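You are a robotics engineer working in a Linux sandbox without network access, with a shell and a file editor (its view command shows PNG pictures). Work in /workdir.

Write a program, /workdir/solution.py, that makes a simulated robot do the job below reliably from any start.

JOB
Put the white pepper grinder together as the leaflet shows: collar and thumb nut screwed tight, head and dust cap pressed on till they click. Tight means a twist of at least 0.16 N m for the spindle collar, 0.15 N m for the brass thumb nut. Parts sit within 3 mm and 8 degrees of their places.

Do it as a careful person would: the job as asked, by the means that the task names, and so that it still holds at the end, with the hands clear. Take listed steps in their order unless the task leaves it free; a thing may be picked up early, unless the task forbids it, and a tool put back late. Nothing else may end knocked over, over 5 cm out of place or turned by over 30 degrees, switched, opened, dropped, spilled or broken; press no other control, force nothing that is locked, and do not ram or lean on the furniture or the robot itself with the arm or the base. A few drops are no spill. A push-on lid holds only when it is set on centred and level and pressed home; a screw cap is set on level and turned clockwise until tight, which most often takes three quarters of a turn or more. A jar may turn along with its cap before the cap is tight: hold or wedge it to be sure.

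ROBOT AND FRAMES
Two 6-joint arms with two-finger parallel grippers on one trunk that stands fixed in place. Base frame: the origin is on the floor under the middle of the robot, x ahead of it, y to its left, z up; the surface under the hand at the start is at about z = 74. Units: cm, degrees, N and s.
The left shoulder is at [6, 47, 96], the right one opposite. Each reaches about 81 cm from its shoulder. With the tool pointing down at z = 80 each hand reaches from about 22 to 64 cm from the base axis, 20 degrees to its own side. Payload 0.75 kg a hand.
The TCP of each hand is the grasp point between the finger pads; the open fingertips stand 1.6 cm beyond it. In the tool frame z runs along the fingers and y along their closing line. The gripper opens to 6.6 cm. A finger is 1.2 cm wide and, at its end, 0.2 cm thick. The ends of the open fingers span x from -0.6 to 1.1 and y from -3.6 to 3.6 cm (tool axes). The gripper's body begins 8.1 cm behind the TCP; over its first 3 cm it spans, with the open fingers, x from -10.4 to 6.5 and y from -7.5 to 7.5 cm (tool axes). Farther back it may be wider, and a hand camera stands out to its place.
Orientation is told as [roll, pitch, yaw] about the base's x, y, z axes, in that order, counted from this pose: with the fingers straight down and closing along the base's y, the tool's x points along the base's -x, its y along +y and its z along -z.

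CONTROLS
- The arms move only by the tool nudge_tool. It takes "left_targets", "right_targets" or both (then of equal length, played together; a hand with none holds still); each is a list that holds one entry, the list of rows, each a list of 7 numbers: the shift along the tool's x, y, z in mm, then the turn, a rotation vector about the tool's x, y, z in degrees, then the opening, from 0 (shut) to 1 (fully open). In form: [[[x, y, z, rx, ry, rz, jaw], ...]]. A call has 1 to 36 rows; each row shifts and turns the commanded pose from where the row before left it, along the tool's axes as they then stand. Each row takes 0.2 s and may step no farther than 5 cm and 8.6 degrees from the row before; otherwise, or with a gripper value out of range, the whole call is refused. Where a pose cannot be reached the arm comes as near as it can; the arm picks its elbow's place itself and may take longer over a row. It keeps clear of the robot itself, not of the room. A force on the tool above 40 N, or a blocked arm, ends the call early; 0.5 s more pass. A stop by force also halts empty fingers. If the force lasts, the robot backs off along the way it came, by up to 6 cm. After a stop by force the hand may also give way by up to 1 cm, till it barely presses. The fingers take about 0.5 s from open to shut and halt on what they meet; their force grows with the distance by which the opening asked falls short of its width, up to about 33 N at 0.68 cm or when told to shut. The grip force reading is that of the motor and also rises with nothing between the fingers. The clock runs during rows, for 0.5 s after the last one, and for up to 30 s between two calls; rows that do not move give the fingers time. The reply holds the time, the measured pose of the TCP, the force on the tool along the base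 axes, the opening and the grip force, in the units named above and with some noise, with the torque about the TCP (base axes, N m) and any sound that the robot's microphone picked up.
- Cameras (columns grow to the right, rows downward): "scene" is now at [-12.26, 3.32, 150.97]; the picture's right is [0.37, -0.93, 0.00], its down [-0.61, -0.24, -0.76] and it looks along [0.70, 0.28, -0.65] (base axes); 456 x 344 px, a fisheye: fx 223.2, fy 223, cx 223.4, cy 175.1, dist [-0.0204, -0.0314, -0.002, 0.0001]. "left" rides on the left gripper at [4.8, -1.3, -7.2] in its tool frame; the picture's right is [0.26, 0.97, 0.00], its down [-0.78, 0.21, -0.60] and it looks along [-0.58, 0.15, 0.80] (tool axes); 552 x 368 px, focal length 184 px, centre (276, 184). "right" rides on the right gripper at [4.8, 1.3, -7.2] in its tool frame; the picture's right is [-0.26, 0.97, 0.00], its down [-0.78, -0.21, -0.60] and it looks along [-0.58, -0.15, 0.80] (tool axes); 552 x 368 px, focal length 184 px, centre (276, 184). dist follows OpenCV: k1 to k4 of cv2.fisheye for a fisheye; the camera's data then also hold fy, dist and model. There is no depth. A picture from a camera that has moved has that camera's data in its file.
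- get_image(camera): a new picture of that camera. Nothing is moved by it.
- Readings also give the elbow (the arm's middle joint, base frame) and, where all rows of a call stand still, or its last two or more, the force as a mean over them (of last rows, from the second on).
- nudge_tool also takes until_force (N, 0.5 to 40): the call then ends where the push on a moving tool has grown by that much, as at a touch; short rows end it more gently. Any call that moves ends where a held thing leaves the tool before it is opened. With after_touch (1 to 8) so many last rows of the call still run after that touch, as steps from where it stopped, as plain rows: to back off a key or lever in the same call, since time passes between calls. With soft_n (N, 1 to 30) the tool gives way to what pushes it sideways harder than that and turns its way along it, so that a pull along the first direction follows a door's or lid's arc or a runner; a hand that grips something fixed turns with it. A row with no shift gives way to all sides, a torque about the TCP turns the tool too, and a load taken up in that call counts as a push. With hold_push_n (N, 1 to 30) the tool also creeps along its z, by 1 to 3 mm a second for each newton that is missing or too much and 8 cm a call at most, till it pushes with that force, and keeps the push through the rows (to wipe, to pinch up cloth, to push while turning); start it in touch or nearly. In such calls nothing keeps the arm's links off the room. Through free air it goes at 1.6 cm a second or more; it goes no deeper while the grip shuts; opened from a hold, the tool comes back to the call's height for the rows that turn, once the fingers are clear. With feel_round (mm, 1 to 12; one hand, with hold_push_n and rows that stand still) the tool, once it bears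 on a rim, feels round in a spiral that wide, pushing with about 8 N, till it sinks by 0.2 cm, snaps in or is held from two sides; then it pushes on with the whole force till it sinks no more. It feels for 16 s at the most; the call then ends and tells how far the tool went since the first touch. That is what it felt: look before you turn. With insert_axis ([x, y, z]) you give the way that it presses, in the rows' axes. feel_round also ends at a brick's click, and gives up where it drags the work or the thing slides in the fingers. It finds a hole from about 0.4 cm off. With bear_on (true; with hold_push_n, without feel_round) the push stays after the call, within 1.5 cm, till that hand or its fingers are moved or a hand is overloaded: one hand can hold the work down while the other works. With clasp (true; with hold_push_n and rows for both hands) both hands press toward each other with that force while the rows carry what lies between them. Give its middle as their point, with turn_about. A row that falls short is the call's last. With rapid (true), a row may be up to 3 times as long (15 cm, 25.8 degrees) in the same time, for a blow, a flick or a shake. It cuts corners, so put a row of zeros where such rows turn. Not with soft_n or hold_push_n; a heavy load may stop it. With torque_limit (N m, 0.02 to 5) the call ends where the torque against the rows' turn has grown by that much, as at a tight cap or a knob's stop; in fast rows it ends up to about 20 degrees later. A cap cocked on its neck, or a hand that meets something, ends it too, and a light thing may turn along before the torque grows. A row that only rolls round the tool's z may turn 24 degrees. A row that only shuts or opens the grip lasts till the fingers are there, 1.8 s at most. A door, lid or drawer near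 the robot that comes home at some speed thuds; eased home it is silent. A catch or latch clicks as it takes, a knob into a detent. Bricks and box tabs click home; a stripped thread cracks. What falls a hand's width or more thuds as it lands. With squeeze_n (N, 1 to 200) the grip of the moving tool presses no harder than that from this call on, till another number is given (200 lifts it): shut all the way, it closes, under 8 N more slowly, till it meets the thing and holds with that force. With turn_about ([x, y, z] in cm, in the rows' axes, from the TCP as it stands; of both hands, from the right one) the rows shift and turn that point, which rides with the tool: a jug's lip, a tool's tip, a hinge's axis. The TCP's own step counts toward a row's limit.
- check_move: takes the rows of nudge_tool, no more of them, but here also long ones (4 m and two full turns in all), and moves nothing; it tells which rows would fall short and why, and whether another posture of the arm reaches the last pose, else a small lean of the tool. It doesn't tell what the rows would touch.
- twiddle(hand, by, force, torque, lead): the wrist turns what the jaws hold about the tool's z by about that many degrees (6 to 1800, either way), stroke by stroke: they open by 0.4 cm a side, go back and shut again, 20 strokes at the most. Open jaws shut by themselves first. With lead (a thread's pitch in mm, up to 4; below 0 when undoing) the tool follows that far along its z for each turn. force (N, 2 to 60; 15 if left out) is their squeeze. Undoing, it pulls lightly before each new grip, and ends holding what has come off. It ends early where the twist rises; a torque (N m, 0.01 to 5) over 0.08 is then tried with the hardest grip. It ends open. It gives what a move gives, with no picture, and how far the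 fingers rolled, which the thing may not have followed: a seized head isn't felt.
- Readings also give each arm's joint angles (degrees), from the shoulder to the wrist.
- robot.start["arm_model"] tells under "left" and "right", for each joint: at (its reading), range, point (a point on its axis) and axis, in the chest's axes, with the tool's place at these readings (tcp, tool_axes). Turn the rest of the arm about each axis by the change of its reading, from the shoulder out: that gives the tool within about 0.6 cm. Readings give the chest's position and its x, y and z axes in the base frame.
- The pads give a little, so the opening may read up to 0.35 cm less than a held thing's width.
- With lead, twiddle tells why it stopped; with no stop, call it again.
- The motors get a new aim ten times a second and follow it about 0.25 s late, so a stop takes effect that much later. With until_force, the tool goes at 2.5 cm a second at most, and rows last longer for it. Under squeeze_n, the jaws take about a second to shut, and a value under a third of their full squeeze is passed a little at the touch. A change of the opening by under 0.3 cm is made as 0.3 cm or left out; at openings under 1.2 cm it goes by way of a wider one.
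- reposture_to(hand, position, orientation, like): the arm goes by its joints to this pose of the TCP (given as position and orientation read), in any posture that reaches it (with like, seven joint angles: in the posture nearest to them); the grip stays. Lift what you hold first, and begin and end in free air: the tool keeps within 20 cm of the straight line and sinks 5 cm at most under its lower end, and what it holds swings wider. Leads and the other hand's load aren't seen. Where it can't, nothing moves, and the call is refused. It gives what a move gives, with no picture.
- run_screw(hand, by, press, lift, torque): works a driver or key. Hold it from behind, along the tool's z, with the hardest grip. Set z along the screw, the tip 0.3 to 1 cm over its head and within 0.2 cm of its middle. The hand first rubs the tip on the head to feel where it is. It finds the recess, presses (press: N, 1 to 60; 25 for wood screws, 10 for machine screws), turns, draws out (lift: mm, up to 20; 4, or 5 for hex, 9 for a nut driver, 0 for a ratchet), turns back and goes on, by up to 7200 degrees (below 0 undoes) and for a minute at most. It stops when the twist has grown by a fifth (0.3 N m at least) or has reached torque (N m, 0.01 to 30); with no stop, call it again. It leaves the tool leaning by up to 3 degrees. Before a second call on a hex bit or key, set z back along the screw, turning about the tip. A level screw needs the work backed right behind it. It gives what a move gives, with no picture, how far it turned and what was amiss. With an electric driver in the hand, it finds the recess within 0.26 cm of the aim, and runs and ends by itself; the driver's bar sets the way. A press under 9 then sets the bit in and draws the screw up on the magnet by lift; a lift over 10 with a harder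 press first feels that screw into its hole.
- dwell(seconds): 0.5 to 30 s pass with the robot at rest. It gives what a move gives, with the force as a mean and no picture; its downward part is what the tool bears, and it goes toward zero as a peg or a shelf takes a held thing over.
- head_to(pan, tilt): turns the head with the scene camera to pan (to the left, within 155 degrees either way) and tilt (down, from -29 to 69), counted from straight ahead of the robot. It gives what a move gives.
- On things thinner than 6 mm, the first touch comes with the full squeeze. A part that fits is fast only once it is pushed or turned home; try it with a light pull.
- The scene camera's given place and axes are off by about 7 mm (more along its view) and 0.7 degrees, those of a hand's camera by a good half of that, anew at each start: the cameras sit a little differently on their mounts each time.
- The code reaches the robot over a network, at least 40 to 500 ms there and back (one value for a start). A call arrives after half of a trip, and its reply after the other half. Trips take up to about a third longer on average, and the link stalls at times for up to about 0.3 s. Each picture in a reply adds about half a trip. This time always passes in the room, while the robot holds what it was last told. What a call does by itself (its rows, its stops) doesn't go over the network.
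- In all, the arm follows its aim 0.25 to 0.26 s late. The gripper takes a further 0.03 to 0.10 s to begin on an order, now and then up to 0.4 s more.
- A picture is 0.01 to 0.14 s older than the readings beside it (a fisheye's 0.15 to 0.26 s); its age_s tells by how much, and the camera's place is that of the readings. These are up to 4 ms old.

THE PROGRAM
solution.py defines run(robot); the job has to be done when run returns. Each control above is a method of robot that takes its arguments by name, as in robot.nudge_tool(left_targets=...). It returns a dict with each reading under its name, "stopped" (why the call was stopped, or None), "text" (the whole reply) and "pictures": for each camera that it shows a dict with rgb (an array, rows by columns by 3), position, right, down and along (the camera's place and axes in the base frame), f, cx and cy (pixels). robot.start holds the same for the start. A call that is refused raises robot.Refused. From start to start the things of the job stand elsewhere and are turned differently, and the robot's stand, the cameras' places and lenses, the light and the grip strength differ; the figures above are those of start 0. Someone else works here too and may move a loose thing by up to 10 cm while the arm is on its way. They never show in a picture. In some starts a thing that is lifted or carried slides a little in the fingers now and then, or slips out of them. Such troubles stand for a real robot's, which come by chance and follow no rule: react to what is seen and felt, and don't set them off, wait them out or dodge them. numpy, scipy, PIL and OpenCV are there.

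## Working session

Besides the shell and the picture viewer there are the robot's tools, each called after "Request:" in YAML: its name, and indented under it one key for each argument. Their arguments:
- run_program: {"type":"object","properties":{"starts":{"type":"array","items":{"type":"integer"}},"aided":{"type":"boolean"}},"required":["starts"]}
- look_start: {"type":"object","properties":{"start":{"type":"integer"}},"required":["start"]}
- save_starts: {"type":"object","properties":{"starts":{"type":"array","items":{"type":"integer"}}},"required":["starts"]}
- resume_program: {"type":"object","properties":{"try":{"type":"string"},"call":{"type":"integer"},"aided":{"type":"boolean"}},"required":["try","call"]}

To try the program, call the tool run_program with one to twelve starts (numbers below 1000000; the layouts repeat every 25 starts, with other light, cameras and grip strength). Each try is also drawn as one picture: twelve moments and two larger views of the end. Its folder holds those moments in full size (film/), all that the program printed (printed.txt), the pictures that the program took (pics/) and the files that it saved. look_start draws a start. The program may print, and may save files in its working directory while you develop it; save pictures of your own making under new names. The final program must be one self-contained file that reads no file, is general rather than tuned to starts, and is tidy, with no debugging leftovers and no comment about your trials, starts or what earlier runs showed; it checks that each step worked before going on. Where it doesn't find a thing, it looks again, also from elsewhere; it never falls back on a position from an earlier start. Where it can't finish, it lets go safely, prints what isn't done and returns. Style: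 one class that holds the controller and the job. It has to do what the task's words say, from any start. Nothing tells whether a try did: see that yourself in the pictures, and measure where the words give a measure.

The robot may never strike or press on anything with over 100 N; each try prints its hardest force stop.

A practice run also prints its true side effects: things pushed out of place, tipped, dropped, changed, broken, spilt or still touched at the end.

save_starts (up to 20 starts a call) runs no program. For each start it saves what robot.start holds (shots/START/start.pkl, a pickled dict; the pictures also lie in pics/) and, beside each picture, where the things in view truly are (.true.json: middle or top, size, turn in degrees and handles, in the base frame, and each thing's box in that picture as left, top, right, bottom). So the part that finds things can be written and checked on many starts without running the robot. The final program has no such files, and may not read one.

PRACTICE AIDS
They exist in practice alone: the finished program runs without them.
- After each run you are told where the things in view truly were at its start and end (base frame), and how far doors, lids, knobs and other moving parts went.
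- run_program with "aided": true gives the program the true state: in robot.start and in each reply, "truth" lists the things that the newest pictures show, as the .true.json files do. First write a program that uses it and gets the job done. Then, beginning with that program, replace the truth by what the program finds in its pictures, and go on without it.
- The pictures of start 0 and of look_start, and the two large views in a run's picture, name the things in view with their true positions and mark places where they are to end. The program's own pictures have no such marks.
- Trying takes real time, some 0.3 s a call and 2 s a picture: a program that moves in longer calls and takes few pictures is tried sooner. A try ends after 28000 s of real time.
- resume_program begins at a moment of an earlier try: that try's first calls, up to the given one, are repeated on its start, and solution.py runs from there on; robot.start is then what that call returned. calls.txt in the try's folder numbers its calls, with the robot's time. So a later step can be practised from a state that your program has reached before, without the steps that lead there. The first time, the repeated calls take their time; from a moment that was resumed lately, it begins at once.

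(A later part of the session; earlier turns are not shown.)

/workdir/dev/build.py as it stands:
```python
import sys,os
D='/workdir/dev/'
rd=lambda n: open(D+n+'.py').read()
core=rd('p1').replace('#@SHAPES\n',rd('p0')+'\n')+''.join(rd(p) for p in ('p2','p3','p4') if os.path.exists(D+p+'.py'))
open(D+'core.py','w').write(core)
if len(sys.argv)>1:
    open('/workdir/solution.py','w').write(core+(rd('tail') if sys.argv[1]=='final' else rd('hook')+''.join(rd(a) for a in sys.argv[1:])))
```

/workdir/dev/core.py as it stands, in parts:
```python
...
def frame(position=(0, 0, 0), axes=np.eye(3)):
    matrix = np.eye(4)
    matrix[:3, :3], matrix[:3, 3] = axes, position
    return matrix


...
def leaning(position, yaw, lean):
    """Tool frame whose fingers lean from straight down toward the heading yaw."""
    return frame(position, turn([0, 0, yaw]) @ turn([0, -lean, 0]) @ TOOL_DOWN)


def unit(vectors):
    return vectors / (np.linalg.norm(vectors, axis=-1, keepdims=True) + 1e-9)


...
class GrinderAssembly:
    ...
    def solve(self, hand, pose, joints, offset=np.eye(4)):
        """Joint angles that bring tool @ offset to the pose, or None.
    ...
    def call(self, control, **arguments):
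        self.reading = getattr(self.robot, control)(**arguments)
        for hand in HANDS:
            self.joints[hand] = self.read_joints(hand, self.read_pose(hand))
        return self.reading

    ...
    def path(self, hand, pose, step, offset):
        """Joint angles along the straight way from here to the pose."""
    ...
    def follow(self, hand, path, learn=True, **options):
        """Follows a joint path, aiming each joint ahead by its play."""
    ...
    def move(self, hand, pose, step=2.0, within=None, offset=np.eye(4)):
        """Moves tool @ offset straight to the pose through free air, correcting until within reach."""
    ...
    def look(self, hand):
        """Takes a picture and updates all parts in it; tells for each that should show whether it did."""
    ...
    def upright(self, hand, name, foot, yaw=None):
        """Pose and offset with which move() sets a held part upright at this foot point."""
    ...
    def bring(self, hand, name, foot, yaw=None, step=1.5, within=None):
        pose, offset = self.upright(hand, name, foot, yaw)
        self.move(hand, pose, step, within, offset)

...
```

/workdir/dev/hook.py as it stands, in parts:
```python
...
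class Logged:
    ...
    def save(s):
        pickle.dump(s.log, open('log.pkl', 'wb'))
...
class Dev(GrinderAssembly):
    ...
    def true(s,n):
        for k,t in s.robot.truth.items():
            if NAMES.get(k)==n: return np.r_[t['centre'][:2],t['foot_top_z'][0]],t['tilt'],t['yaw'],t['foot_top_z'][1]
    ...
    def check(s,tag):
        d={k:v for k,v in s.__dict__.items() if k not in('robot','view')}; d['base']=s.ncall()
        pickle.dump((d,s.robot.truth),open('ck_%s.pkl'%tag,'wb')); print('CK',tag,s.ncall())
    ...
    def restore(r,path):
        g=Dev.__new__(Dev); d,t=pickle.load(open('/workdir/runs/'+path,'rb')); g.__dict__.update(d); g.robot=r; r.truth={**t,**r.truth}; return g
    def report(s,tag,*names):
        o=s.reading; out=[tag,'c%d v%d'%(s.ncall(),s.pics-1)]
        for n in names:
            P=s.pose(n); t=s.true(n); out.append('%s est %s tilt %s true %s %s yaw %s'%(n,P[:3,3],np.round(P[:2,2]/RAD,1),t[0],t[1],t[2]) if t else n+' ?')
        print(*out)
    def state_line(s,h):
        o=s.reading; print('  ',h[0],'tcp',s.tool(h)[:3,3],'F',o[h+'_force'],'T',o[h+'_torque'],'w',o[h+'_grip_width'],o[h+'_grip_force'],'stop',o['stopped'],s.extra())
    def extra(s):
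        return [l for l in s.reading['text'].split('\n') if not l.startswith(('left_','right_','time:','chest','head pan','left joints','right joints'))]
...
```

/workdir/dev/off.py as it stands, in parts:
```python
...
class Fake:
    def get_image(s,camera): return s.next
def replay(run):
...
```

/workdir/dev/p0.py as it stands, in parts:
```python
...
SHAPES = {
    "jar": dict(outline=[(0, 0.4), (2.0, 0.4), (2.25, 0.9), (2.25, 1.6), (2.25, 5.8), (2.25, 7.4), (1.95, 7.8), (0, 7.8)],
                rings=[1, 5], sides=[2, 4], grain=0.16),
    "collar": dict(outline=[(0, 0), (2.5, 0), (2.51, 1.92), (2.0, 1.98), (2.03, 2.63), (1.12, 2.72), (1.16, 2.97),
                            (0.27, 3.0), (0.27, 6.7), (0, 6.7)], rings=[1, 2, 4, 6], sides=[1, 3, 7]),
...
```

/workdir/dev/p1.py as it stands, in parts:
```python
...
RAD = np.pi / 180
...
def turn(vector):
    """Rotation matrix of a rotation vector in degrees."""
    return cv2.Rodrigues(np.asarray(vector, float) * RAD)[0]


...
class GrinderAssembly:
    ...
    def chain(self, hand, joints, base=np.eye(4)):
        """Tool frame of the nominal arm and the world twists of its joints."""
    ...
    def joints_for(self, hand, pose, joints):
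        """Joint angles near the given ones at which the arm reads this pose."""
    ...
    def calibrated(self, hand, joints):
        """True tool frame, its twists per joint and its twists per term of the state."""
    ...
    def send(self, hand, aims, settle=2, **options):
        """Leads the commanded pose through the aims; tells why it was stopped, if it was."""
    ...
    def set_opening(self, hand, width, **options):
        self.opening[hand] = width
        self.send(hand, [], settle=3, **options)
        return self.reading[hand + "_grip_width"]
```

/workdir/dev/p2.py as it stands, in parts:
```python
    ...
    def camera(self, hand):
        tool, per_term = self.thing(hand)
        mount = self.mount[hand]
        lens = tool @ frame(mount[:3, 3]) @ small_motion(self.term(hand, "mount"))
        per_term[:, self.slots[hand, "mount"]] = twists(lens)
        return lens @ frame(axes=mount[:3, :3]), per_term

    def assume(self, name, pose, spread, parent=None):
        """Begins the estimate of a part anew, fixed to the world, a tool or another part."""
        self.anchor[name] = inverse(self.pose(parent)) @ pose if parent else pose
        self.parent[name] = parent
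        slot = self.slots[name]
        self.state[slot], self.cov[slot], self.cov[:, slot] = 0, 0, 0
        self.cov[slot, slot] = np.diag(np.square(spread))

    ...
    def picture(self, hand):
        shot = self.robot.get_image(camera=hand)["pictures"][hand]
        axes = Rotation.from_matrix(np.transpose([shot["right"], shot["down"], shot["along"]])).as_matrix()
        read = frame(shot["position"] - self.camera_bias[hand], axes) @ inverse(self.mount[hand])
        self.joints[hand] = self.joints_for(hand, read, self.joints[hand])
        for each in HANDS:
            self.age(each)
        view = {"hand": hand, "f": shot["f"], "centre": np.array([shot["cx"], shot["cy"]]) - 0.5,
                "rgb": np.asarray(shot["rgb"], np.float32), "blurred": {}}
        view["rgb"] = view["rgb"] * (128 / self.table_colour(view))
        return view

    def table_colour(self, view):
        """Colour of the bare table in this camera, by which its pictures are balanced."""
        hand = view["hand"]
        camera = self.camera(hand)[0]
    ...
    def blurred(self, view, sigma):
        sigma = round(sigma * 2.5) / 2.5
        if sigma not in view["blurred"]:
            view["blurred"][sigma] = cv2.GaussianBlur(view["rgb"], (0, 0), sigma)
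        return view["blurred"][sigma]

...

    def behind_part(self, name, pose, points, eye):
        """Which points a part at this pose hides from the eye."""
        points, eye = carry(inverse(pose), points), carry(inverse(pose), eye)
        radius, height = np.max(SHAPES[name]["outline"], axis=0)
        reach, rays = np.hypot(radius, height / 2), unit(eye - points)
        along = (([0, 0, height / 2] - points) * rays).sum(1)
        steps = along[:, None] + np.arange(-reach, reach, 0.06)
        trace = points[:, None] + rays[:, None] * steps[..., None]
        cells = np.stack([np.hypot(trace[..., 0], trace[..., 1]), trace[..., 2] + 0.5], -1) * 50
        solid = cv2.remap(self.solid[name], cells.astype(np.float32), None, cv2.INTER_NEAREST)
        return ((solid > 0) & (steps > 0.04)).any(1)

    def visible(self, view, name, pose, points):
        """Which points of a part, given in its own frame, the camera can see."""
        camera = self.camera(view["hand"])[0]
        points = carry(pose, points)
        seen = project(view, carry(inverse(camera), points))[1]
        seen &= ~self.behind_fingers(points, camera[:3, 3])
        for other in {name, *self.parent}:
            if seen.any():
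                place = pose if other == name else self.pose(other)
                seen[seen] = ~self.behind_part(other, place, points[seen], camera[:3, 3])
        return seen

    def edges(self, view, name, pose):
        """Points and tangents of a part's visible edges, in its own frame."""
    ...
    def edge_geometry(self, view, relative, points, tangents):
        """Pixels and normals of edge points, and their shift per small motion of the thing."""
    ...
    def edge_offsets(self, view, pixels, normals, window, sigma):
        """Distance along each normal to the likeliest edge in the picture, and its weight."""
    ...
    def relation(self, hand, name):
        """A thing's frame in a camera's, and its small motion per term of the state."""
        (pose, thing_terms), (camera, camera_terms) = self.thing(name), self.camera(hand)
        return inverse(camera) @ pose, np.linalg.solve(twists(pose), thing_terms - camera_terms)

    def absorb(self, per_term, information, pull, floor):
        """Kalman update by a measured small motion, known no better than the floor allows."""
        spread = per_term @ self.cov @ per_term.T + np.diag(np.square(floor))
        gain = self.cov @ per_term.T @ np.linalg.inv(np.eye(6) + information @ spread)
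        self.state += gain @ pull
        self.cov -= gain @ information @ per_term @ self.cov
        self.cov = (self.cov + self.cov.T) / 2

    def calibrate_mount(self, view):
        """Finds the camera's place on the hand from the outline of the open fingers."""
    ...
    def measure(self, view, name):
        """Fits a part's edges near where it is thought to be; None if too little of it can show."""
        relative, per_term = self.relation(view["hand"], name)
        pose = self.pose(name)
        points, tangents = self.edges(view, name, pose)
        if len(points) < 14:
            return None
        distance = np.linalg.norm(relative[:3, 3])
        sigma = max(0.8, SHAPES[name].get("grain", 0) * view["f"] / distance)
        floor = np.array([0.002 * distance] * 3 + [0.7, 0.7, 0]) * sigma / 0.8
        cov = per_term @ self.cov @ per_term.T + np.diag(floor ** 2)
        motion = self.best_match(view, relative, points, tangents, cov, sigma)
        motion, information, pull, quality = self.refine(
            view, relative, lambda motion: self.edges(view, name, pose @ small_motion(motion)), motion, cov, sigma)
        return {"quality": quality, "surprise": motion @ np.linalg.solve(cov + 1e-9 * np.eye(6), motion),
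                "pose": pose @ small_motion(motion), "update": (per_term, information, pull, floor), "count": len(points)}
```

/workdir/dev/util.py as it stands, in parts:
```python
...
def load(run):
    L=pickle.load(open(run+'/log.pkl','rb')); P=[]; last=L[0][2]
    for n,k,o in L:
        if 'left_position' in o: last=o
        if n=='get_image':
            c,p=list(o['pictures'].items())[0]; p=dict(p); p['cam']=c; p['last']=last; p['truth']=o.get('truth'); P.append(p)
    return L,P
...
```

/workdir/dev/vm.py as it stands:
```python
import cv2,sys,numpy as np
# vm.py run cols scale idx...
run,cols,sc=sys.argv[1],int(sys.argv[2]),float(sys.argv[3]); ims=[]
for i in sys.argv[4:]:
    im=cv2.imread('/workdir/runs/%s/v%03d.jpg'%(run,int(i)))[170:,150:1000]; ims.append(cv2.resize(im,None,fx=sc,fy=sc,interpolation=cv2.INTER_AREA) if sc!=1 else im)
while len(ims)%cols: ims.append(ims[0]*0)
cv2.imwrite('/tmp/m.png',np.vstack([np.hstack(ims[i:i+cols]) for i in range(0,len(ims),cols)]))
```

View /tmp/m.png

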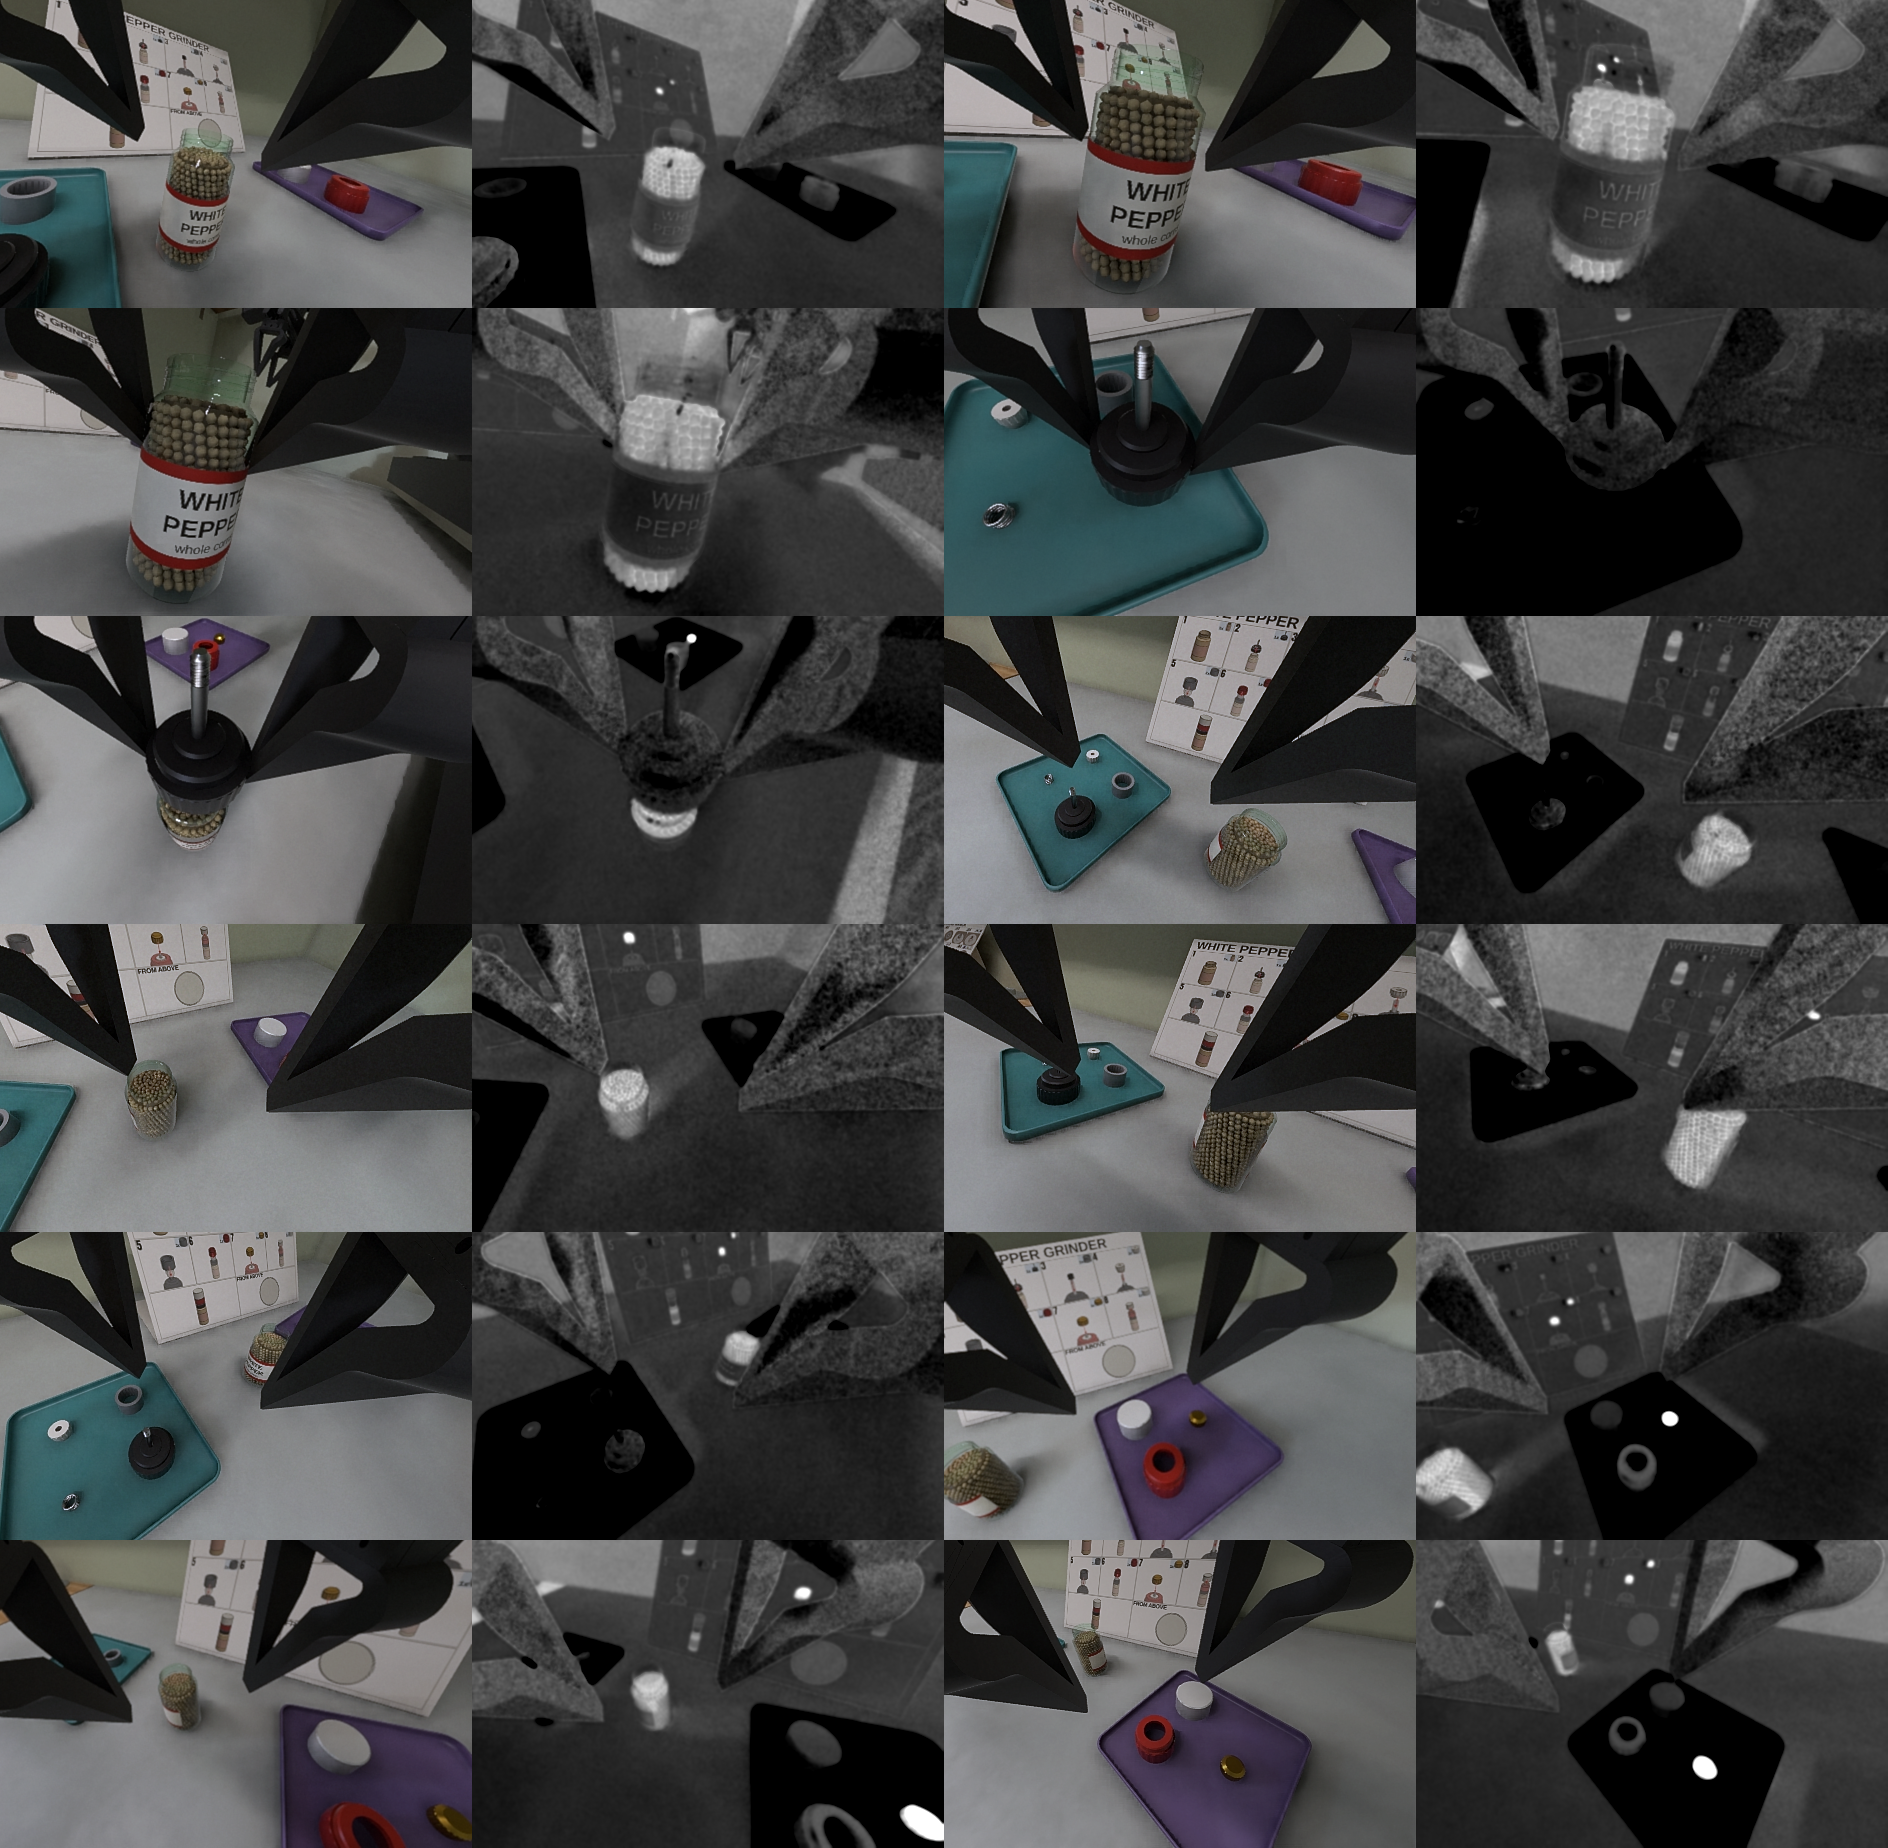

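```bash
cd /workdir && python - <<'E'
s=open('dev/p2.py').read()
s=s.replace('''        view["rgb"] = view["rgb"] * (128 / self.table_colour(view))
        return view
''','''        view["rgb"] = view["rgb"] * (128 / self.table_colour(view))
        soft = self.blurred(view, 0.8)
        yellow = (soft[..., :2].min(2) - soft[..., 2]) / (soft.max(2) + 15)
        view["corns"] = dict(view, rgb=500 * yellow.clip(0.03, 0.22)[..., None], blurred={})
        return view
''')
s=s.replace('''            view["blurred"][sigma] = cv2.GaussianBlur(view["rgb"], (0, 0), sigma)
''','''            view["blurred"][sigma] = cv2.GaussianBlur(view["rgb"], (0, 0), sigma).reshape(view["rgb"].shape)
''')
s=s.replace('''    def behind_part(self, name, pose, points, eye):
        """Which points a part at this pose hides from the eye."""''','''    def behind_part(self, name, pose, points, eye, or_before=False):
        """Which points a part at this pose hides from the eye."""''')
s=s.replace('''        return ((solid > 0) & (steps > 0.04)).any(1)''','''        return ((solid > 0) & ((steps > 0.04) | or_before)).any(1)''')
s=s.replace('''                seen[seen] = ~self.behind_part(other, place, points[seen], camera[:3, 3])''','''                seen[seen] = ~self.behind_part(other, place, points[seen], camera[:3, 3], other == name == "jar")''')
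s=s.replace('''        relative, per_term = self.relation(view["hand"], name)
        pose = self.pose(name)
''','''        view = view["corns"] if name == "jar" else view
        relative, per_term = self.relation(view["hand"], name)
        pose = self.pose(name)
''')
open('dev/p2.py','w').write(s)
s=open('dev/p0.py').read()
a=s.index('    "jar": dict('); b=s.index('    "collar": dict(')
s=s[:a]+'''    "jar": dict(outline=[(0, 0.5), (2.15, 0.5), (2.25, 7.7), (0, 7.7)], rings=[1, 2], sides=[1], grain=0.13),
'''+s[b:]
open('dev/p0.py','w').write(s)
E
cat > /tmp/t.py <<'E'
exec(open('/workdir/dev/off.py').read())
data=[]
for run in ('runs/011_start1','runs/009_start27','runs/009_start29','runs/009_start35','runs/009_start25','runs/006_start1'):
    g,T,views=replay(run); cal=set()
    for n,p in T.items(): g.assume(n,frame(p),[.04,.04,.02,.1,.1,0])
    for i,v in enumerate(views):
        h=v['hand']
        if run.endswith('011_start1') and i>16: break
        if h not in cal: cal.add(h); g.calibrate_mount(v)
        k=0
        for n in ('collar','head','cap','ring','nut','cone'):
            if n in T and np.linalg.norm(g.relation(h,n)[0][:3,3])<36:
                m=g.measure(v,n)
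                if m and m['quality']>.4 and m['surprise']<25: g.absorb(*m['update']); k+=1
        rel=g.relation(h,'jar')[0]; X,Tn=g.edges(v,'jar',g.pose('jar'))
        if len(X)>14 and k and np.linalg.norm(rel[:3,3])<32: data.append((run,i,v['corns'],rel,X,Tn))
pickle.dump(data,open('/tmp/jar.pkl','wb'))
A=[];b=[];W=[]
for run,i,v,rel,X,Tn in data:
    D=np.linalg.norm(rel[:3,3]); sg=max(.8,.13*184/D)
    px,nm,sl=g.edge_geometry(v,rel,X,Tn); d,w=g.edge_offsets(v,px,nm,5,sg)
    e=unit(X*[1,1,0]); gr=(sl[:,:3]*e).sum(1); t=(X[:,2]-.5)/7.2
    a=np.c_[gr*(1-t),gr*t,sl[:,2]*(t<.01),sl[:,2]*(t>.99)]; A.append(a); b.append(d); W.append(w)
    x=np.linalg.solve(a.T@(a*w[:,None])+np.eye(4),a.T@(d*w)); print(run[5:],i,round(D),len(X),round(w.mean(),2),x)
A=np.vstack(A);b=np.concatenate(b);W=np.concatenate(W); print(np.linalg.solve(A.T@(A*W[:,None]),A.T@(b*W)))
E
python /tmp/t.py
```

```text
011_start1 4 27 33 0.57 [ 0.05 -0.01 -0.12 -0.08]
011_start1 5 27 33 0.62 [ 0.09 -0.03  0.02 -0.05]
011_start1 14 19 72 0.44 [ 0.02 -0.02 -0.11  0.04]
011_start1 15 14 86 0.27 [-0.01 -0.02 -0.2   0.  ]
011_start1 16 12 92 0.26 [ 0.02 -0.01 -0.12  0.01]
009_start27 0 30 33 0.51 [ 0.06  0.01  0.04 -0.06]
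009_start27 1 26 44 0.53 [-0.16  0.07 -0.45 -0.24]
009_start27 3 23 32 0.46 [ 0.03 -0.01  0.02  0.  ]
009_start29 6 30 43 0.63 [-0.26  0.01 -0.43  0.01]
009_start29 8 28 27 0.55 [ 0.01 -0.01 -0.04  0.  ]
009_start35 1 32 42 0.75 [-0.11 -0.    0.06  0.04]
009_start35 3 31 23 0.67 [-0.03 -0.   -0.19  0.  ]
009_start25 6 26 38 0.55 [0.09 0.03 0.43 0.09]
009_start25 8 22 27 0.27 [ 0.17 -0.1   0.    0.17]
006_start1 7 30 47 0.71 [ 0.06 -0.04 -0.04 -0.05]
006_start1 8 31 46 0.76 [-0.01 -0.04 -0.08 -0.08]
006_start1 9 30 47 0.76 [ 0.01 -0.03 -0.02 -0.04]
006_start1 11 25 26 0.43 [ 0.06 -0.03 -0.08  0.  ]
006_start1 12 24 17 0.49 [ 0.05  0.04 -0.03  0.  ]
006_start1 13 30 29 0.72 [ 0.09 -0.03  0.02  0.03]
006_start1 16 29 16 0.46 [-0.02  0.39 -0.25  0.  ]
006_start1 18 25 43 0.41 [ 0.01 -0.05 -0.14  0.14]
006_start1 40 24 56 0.63 [ 0.08 -0.02  0.02  0.01]
006_start1 41 21 65 0.45 [ 0.07  0.01 -0.01  0.07]
006_start1 42 18 72 0.44 [ 0.06 -0.01 -0.01 -0.01]
006_start1 43 15 81 0.28 [ 0.02 -0.   -0.15 -0.  ]
006_start1 44 25 57 0.64 [ 0.08 -0.01  0.06  0.07]
[ 0.02 -0.01 -0.08  0.01]
```

```bash
cd /workdir && sed -i 's/(0, 0.5), (2.15, 0.5), (2.25, 7.7), (0, 7.7)/(0, 0.42), (2.17, 0.42), (2.24, 7.7), (0, 7.7)/' dev/p0.py && cat > dev/x4.py <<'E'
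def run(robot):
    r = Logged(robot); g = Dev.restore(r,'011_start1/ck_collar.pkl'); h='left'
    try:
        g.assume('jar',frame([32.9,0.4,74]),[.05,.05,.02,.1,.1,0])
        g.move('right',leaning([27,-12,87],62,70)); g.look('right'); g.report('mon','collar','jar')
        J=g.pose('jar')[:3,3]
        g.bring(h,'collar',J+[0,0,10.2],step=.4,within=.1); g.look(h); g.look('right'); g.report('over','collar','jar'); g.check('over')
        for z in (9.6,9.0,8.4,7.8,7.2,6.6):
            pose,off=g.upright(h,'collar',J+[0,0,z]); g.follow(h,g.path(h,pose,.3,off),learn=False); g.look('right'); g.report('z%.1f'%z,'collar'); g.state_line(h)
        g.check('on')
        o=g.call('twiddle',hand=h,by=720,force=30,torque=.25,lead=2.0); g.state_line(h); r.get_image(camera='right'); g.report('tw','collar','jar')
        g.state_line(h); g.look(h); g.look('right')
    finally: r.save()
E
python dev/build.py x4 && python -c "import solution"
```

```text
(no output)
```

Request:
resume_program:
  try: "011_start1"
  call: 69
  aided: true

```text
start 1: the program ran to its end; ended at 183 s after 22 calls; force stops 0; side effects: none; picture: runs/012_start1/film.png
truly, at the start (base frame, cm): white pepper jar middle [52.8, 5.3, 78.8], turned -92.0 degrees; coil spring middle [52.2, 25.5, 74.9], turned 89.0 degrees; cone burr middle [60.2, 25.3, 75.2], turned 89.0 degrees; ring burr middle [60.0, 16.8, 75.5], turned 89.0 degrees; spindle collar middle [52.0, 17.0, 77.7], turned 89.0 degrees; grinder head middle [51.5, -21.2, 76.2], turned 89.0 degrees; brass thumb nut middle [55.4, -29.8, 75.1], turned 89.0 degrees; dust cap middle [60.0, -21.4, 75.9], turned 89.0 degrees; purple tray middle [55.5, -25.3, 74.7], turned -91.0 degrees
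truly, at the end (base frame, cm): white pepper jar middle [33.8, -0.6, 78.8], turned -142.0 degrees; cone burr middle [60.2, 25.3, 75.2], turned 89.0 degrees; ring burr middle [60.0, 16.8, 75.5], turned 89.0 degrees; spindle collar middle [33.8, -0.6, 86.3], turned -109.0 degrees; grinder head middle [51.5, -21.2, 76.2], turned 89.0 degrees; dust cap middle [60.0, -21.4, 75.9], turned 89.0 degrees; teal tray middle [56.1, 20.9, 74.7], turned -91.0 degrees; purple tray middle [55.5, -25.3, 74.7], turned -91.0 degrees
mon c71 v21 collar est [33.15 -0.34 85.21] tilt [ 0.2 -0.4] true [33.1 -0.3 85.1] 1 yaw 61.0 jar est [32.91  0.39 74.  ] tilt [ 0. -0.] true [32.9  0.4 74. ] 0 yaw -111.0
over c75 v23 collar est [32.86  0.52 84.2 ] tilt [ 0.1 -0.2] true [32.8  0.6 84.1] 0 yaw 61.0 jar est [32.91  0.39 74.  ] tilt [ 0. -0.] true [32.9  0.4 74. ] 0 yaw -111.0
CK over 75
z9.6 c77 v24 collar est [32.85  0.4  83.65] tilt [-0.  0.] true [32.8  0.5 83.6] 0 yaw 61.0
   l tcp [33.05  0.06 85.75] F [0.3, -0.6, 3.6] T [0.25, 0.06, -0.04] w 4.86 33.2 stop None []
z9.0 c79 v25 collar est [32.97  0.46 83.16] tilt [0.1 0.1] true [32.9  0.6 83.1] 0 yaw 61.0
   l tcp [33.16  0.12 85.25] F [-1.2, -0.8, 6.6] T [0.38, 0.02, -0.04] w 4.86 33.2 stop None []
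z8.4 c81 v26 collar est [33.07  0.27 83.19] tilt [-0.2  0.5] true [33.   0.4 83.1] 1 yaw 61.0
   l tcp [33.26 -0.05 85.29] F [3.7, -3.6, 14.5] T [0.37, 0.22, -0.01] w 4.86 32.9 stop None []
z7.8 c83 v27 collar est [33.12  0.19 83.17] tilt [-0.6  1.2] true [33.1  0.3 83.1] 1 yaw 61.0
   l tcp [33.28 -0.1  85.27] F [4.4, -6.5, 18.0] T [0.38, 0.21, -0.02] w 4.86 32.9 stop None []
z7.2 c85 v28 collar est [33.2  -0.01 83.17] tilt [-0.9  1.7] true [33.2  0.  83.1] 2 yaw 61.0
   l tcp [33.36 -0.28 85.28] F [1.6, -2.6, 20.7] T [0.39, 0.16, -0.06] w 4.86 32.8 stop None []
z6.6 c87 v29 collar est [33.34 -0.32 83.16] tilt [-1.6  2.6] true [33.3 -0.3 83. ] 4 yaw 61.0
   l tcp [33.47 -0.56 85.27] F [-4.6, 8.4, 20.8] T [-0.1, -0.19, -0.01] w 4.86 32.7 stop None []
CK on 87
   l tcp [33.58 -0.81 83.58] F [2.0, -2.8, 3.0] T [-0.01, 0.03, 0.05] w 6.6 0.0 stop None ['fingers rolled: 169.0', 'strokes: 5']
tw c89 v29 collar est [33.84 -1.1  81.49] tilt [-1.  -0.6] true [33.8 -0.6 83. ] 0 yaw -109.0 jar est [32.92  0.38 74.  ] tilt [ 0. -0.] true [33.8 -0.6 74. ] 0 yaw -142.0
   l tcp [33.58 -0.81 83.58] F [2.0, -2.8, 3.0] T [-0.01, 0.03, 0.05] w 6.6 0.0 stop None ['fingers rolled: 169.0', 'strokes: 5']
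```

```bash
cd /workdir && python dev/vm.py 012_start1 3 .7 21 23 25 29 30 31; python -c "
import pickle
L=pickle.load(open('runs/012_start1/log.pkl','rb'))
for n,k,o in L:
    if n=='twiddle': print(o['text']); print(o.keys())"
```

```text
time: 182.3
left_position: [33.39, -0.7, 83.96]
left_orientation: [1.0, -0.4, 126.9]
left_force: [2.0, -2.8, 3.0]
left_mean force: [2.16, -3.19, 2.74]
left_torque: [-0.01, 0.03, 0.05]
left_grip_width: 6.6
left_grip_force: 0.0
left_joint angles: [59.8, 47.5, 0.0, 57.8, 1.1, 74.9, -173.7]
left_elbow: [19.21, 24.41, 111.9]
right_position: [27.38, -11.66, 86.09]
right_orientation: [-4.7, -67.7, 68.0]
right_force: [-0.6, -0.2, 0.0]
right_mean force: [-0.23, -0.42, 0.82]
right_torque: [-0.01, 0.03, 0.0]
right_grip_width: 6.6
right_grip_force: 0.1
right_joint angles: [55.5, 18.3, 0.0, 146.6, -8.6, -52.8, 0.4]
right_elbow: [14.5, -34.61, 122.61]
chest position: [-0.02, -0.02, 96.0]
chest axes: [[1.0, 0.0, 0.0], [0.0, 1.0, 0.0], [0.0, 0.0, 1.0]]
head pan, tilt: [-10.1, 54.5]
fingers rolled: 169.0
strokes: 5
dict_keys(['stopped', 'text', 'time', 'left_position', 'left_orientation', 'left_force', 'left_mean force', 'left_torque', 'left_grip_width', 'left_grip_force', 'left_joint angles', 'left_elbow', 'right_position', 'right_orientation', 'right_force', 'right_mean force', 'right_torque', 'right_grip_width', 'right_grip_force', 'right_joint angles', 'right_elbow', 'chest position', 'chest axes', 'head pan, tilt', 'fingers rolled', 'strokes', 'truth', 'pictures'])
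```

View /tmp/m.png

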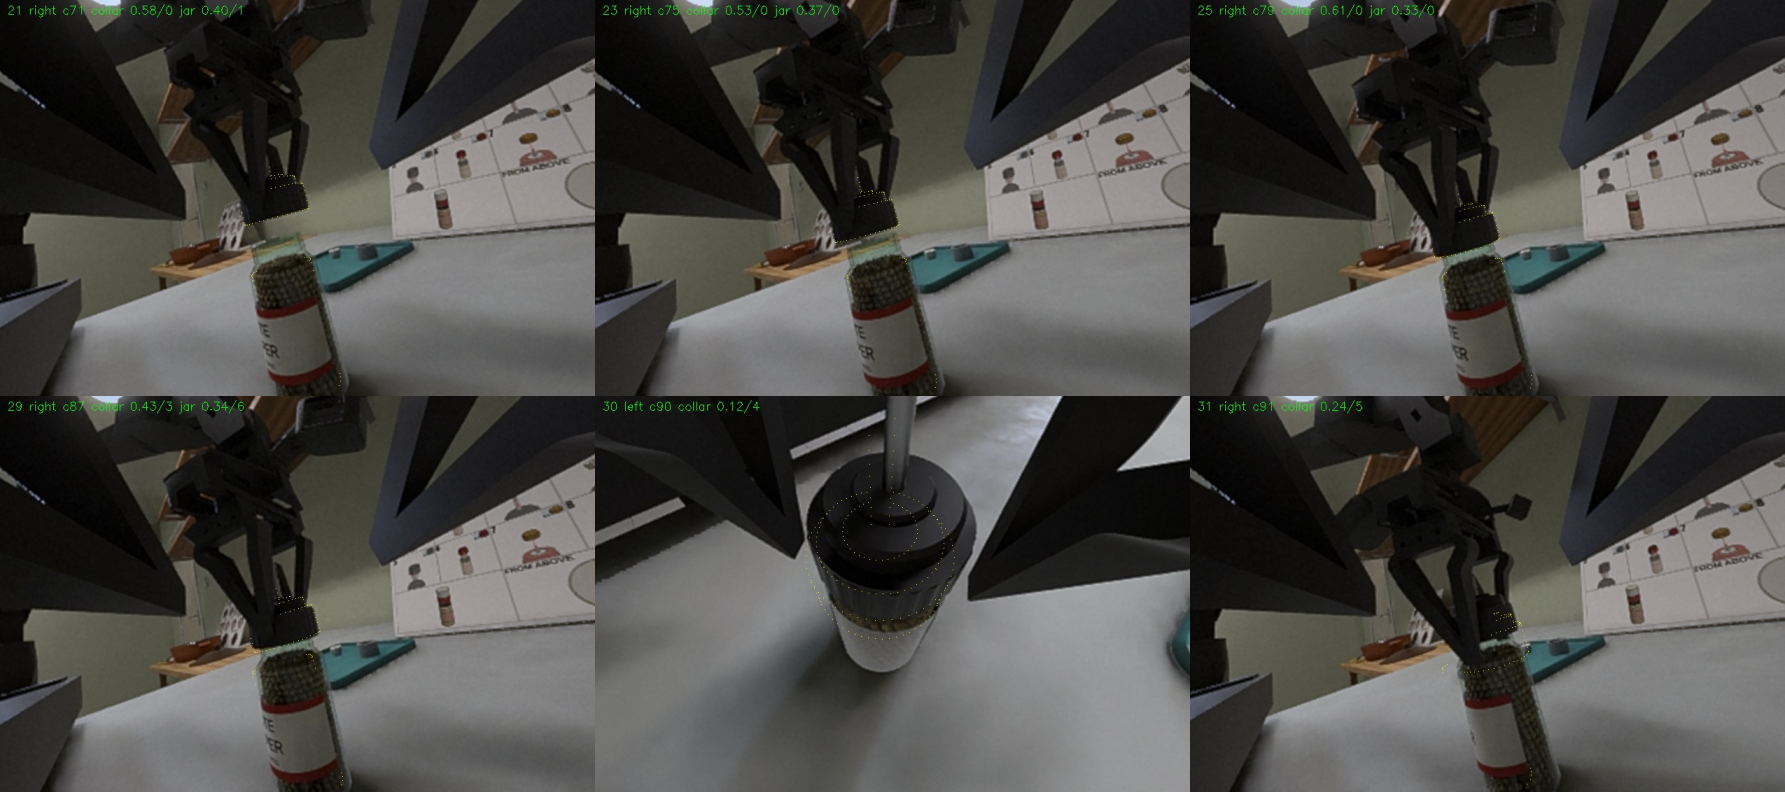

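```bash
cd /workdir && sed -i 's/^PLAY_HALF = .*/&\nSTIFFNESS = np.array([0.6, 3.0, 2.6, 0.15, 0.45, 0.15])  # N m a degree/' dev/p1.py && cat >> dev/p3.py <<'E'

    def pressing(self, hand, force):
        """Joint aims that keep the hand where it is and press straight down with this force."""
        tool, per_joint, _ = self.calibrated(hand, self.joints[hand])
        levers = -(per_joint[2] + np.cross(per_joint[3:].T, tool[:3, 3])[:, 2]) / RAD / 100
        middle, half = self.play[hand]
        aimed = self.joints[hand] - middle + force * levers / STIFFNESS
        aimed[1] += half[1] * np.sign(force)
        return aimed

    def press(self, hand, force, rows=2, **options):
        start = self.joints_for(hand, self.aim[hand], self.joints[hand])
        path = np.linspace(start, self.pressing(hand, force), rows + 1)[1:]
        return self.send(hand, [self.chain(hand, joints)[0] for joints in path], **options)

    def roll(self, hand, angle, step=7.5, **options):
        """Rolls the wrist, clockwise from above for a positive angle."""
        count = int(np.ceil(abs(angle) / step))
        start = self.aim[hand]
        return self.send(hand, [start @ frame(axes=turn([0, 0, angle * (i + 1) / count])) for i in range(count)], **options)
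E
cat > dev/x4.py <<'E'
def run(robot):
    r = Logged(robot); g = Dev.restore(r,'012_start1/ck_over.pkl'); h='left'
    try:
        J=g.pose('jar')[:3,3]
        pose,off=g.upright(h,'collar',J+[0,0,8.9]); g.follow(h,g.path(h,pose,.3,off),learn=False); g.look('right'); g.report('on','collar'); g.state_line(h)
        for stroke in range(3):
            if stroke==0: g.press(h,0); g.set_opening(h,6.6)
            P=g.tool(h); g.roll(h,g.joints[h][5]-150); T=g.tool(h); c=g.true('collar')[0]
            g.move(h,frame(c+[0,0,2.0],T[:3,:3])@frame([-.1,0,0]),.4,within=.1); g.press(h,0)
            g.set_opening(h,0); g.press(h,8); g.state_line(h)
            for i in range(10):
                st=g.roll(h,20,torque_limit=.3); o=g.reading; r.get_image(camera='right'); c=g.true('collar'); j=g.true('jar')
                print('J6 %.0f'%g.joints[h][5],'z %.2f'%g.tool(h)[2,3],'T',o[h+'_torque'][2],'F',o[h+'_force'],'collar',*c[:3],'jar',*j[:3],st,g.extra())
                if st: return
            g.press(h,0); g.set_opening(h,6.6)
    finally: r.save()
E
python dev/build.py x4 && python -c "import solution"
```

```text
(no output)
```

Request:
resume_program:
  try: "012_start1"
  call: 75
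  aided: true

```text
start 1: the program ran to its end; ended at 210 s after 91 calls; force stops 0; side effects: none; picture: runs/013_start1/film.png
truly, at the start (base frame, cm): white pepper jar middle [52.8, 5.3, 78.8], turned -92.0 degrees; coil spring middle [52.2, 25.5, 74.9], turned 89.0 degrees; cone burr middle [60.2, 25.3, 75.2], turned 89.0 degrees; ring burr middle [60.0, 16.8, 75.5], turned 89.0 degrees; spindle collar middle [52.0, 17.0, 77.7], turned 89.0 degrees; grinder head middle [51.5, -21.2, 76.2], turned 89.0 degrees; brass thumb nut middle [55.4, -29.8, 75.1], turned 89.0 degrees; dust cap middle [60.0, -21.4, 75.9], turned 89.0 degrees; purple tray middle [55.5, -25.3, 74.7], turned -91.0 degrees
truly, at the end (base frame, cm): white pepper jar middle [31.2, 1.8, 78.8], turned -153.0 degrees; cone burr middle [60.2, 25.3, 75.2], turned 89.0 degrees; ring burr middle [60.0, 16.8, 75.5], turned 89.0 degrees; spindle collar middle [31.2, 1.8, 85.9], turned -179.0 degrees; grinder head middle [51.5, -21.2, 76.2], turned 89.0 degrees; brass thumb nut middle [55.4, -29.8, 75.1], turned 89.0 degrees; dust cap middle [60.0, -21.4, 75.9], turned 89.0 degrees; teal tray middle [56.1, 20.9, 74.7], turned -91.0 degrees; purple tray middle [55.5, -25.3, 74.7], turned -91.0 degrees
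14.8] collar [32.3  0.8 82.9] 0 -139.0 jar [32.3  0.8 74. ] 0 -123.0 None []
   l tcp [32.3   0.92 84.92] F [5.5, -7.7, 17.6] T [0.18, 0.0, -0.04] w 4.89 33.1 stop None []
J6 130 z 84.90 T 0.07 F [-1.9, 3.7, 13.3] collar [32.2  0.9 82.9] 0 -159.0 jar [32.2  0.9 74. ] 0 -123.0 None []
J6 110 z 84.86 T 0.06 F [-3.3, 7.5, 12.4] collar [32.2  0.9 82.9] 0 -179.0 jar [32.2  0.9 74. ] 0 -123.0 None []
J6 90 z 84.84 T 0.02 F [-4.0, 6.3, 13.0] collar [32.2  0.9 82.9] 0 161.0 jar [32.2  0.9 74. ] 0 -124.0 None []
J6 70 z 84.82 T 0.06 F [-3.0, 5.1, 11.5] collar [32.1  1.  82.8] 0 141.0 jar [32.2  0.9 74. ] 0 -124.0 None []
J6 50 z 84.78 T 0.01 F [-2.4, 4.2, 11.1] collar [32.1  1.  82.8] 0 121.0 jar [32.1  1.  74. ] 0 -125.0 None []
J6 30 z 84.75 T 0.06 F [2.7, -3.0, 13.7] collar [32.   1.  82.8] 0 101.0 jar [32.  1. 74.] 0 -127.0 None []
J6 10 z 84.75 T 0.02 F [-0.7, -0.4, 11.8] collar [32.   1.1 82.8] 0 81.0 jar [32.   1.1 74. ] 0 -127.0 None []
J6 -10 z 84.70 T 0.08 F [-3.9, 4.9, 10.5] collar [31.9  1.2 82.8] 0 61.0 jar [31.9  1.1 74. ] 0 -129.0 None []
J6 -30 z 84.68 T 0.02 F [-3.2, 2.4, 12.1] collar [31.9  1.2 82.7] 0 41.0 jar [31.9  1.1 74. ] 0 -130.0 None []
J6 -50 z 84.68 T 0.09 F [-4.1, 5.6, 10.8] collar [32.   1.2 82.7] 0 21.0 jar [31.9  1.2 74. ] 0 -130.0 None []
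   l tcp [31.79  1.48 84.29] F [2.9, -2.4, 12.8] T [0.18, 0.29, 0.01] w 4.89 32.6 stop None []
J6 130 z 84.26 T -0.02 F [-3.7, 7.7, 12.6] collar [31.7  1.3 82.7] 0 1.0 jar [31.7  1.2 74. ] 0 -130.0 None []
J6 110 z 84.22 T 0.02 F [-3.0, 7.8, 9.4] collar [31.6  1.3 82.7] 0 -18.0 jar [31.6  1.2 74. ] 0 -132.0 None []
J6 90 z 84.19 T 0.02 F [-1.4, 2.4, 12.3] collar [31.5  1.3 82.6] 0 -38.0 jar [31.6  1.3 74. ] 0 -134.0 None []
J6 70 z 84.17 T 0.01 F [6.5, -12.7, 15.2] collar [31.4  1.4 82.6] 0 -58.0 jar [31.4  1.3 74. ] 0 -138.0 None []
J6 50 z 84.16 T 0.06 F [1.4, -3.9, 12.2] collar [31.3  1.5 82.6] 1 -78.0 jar [31.3  1.4 74. ] 1 -140.0 None []
J6 30 z 84.15 T -0.01 F [-0.5, -1.8, 14.4] collar [31.2  1.7 82.6] 1 -98.0 jar [31.1  1.6 74. ] 1 -146.0 None []
J6 10 z 84.12 T 0.01 F [-3.1, 1.1, 12.6] collar [31.2  1.8 82.6] 1 -119.0 jar [31.1  1.7 74. ] 1 -149.0 None []
J6 -10 z 84.12 T 0.02 F [-1.7, 0.1, 13.3] collar [31.2  1.8 82.5] 1 -139.0 jar [31.1  1.8 74. ] 1 -150.0 None []
J6 -30 z 84.08 T 0.03 F [-0.7, -1.1, 11.2] collar [31.3  1.8 82.5] 1 -159.0 jar [31.1  1.8 74. ] 1 -150.0 None []
J6 -50 z 84.06 T 0.07 F [-0.8, -1.2, 11.1] collar [31.4  1.8 82.5] 1 -179.0 jar [31.2  1.8 74. ] 1 -153.0 None []
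```

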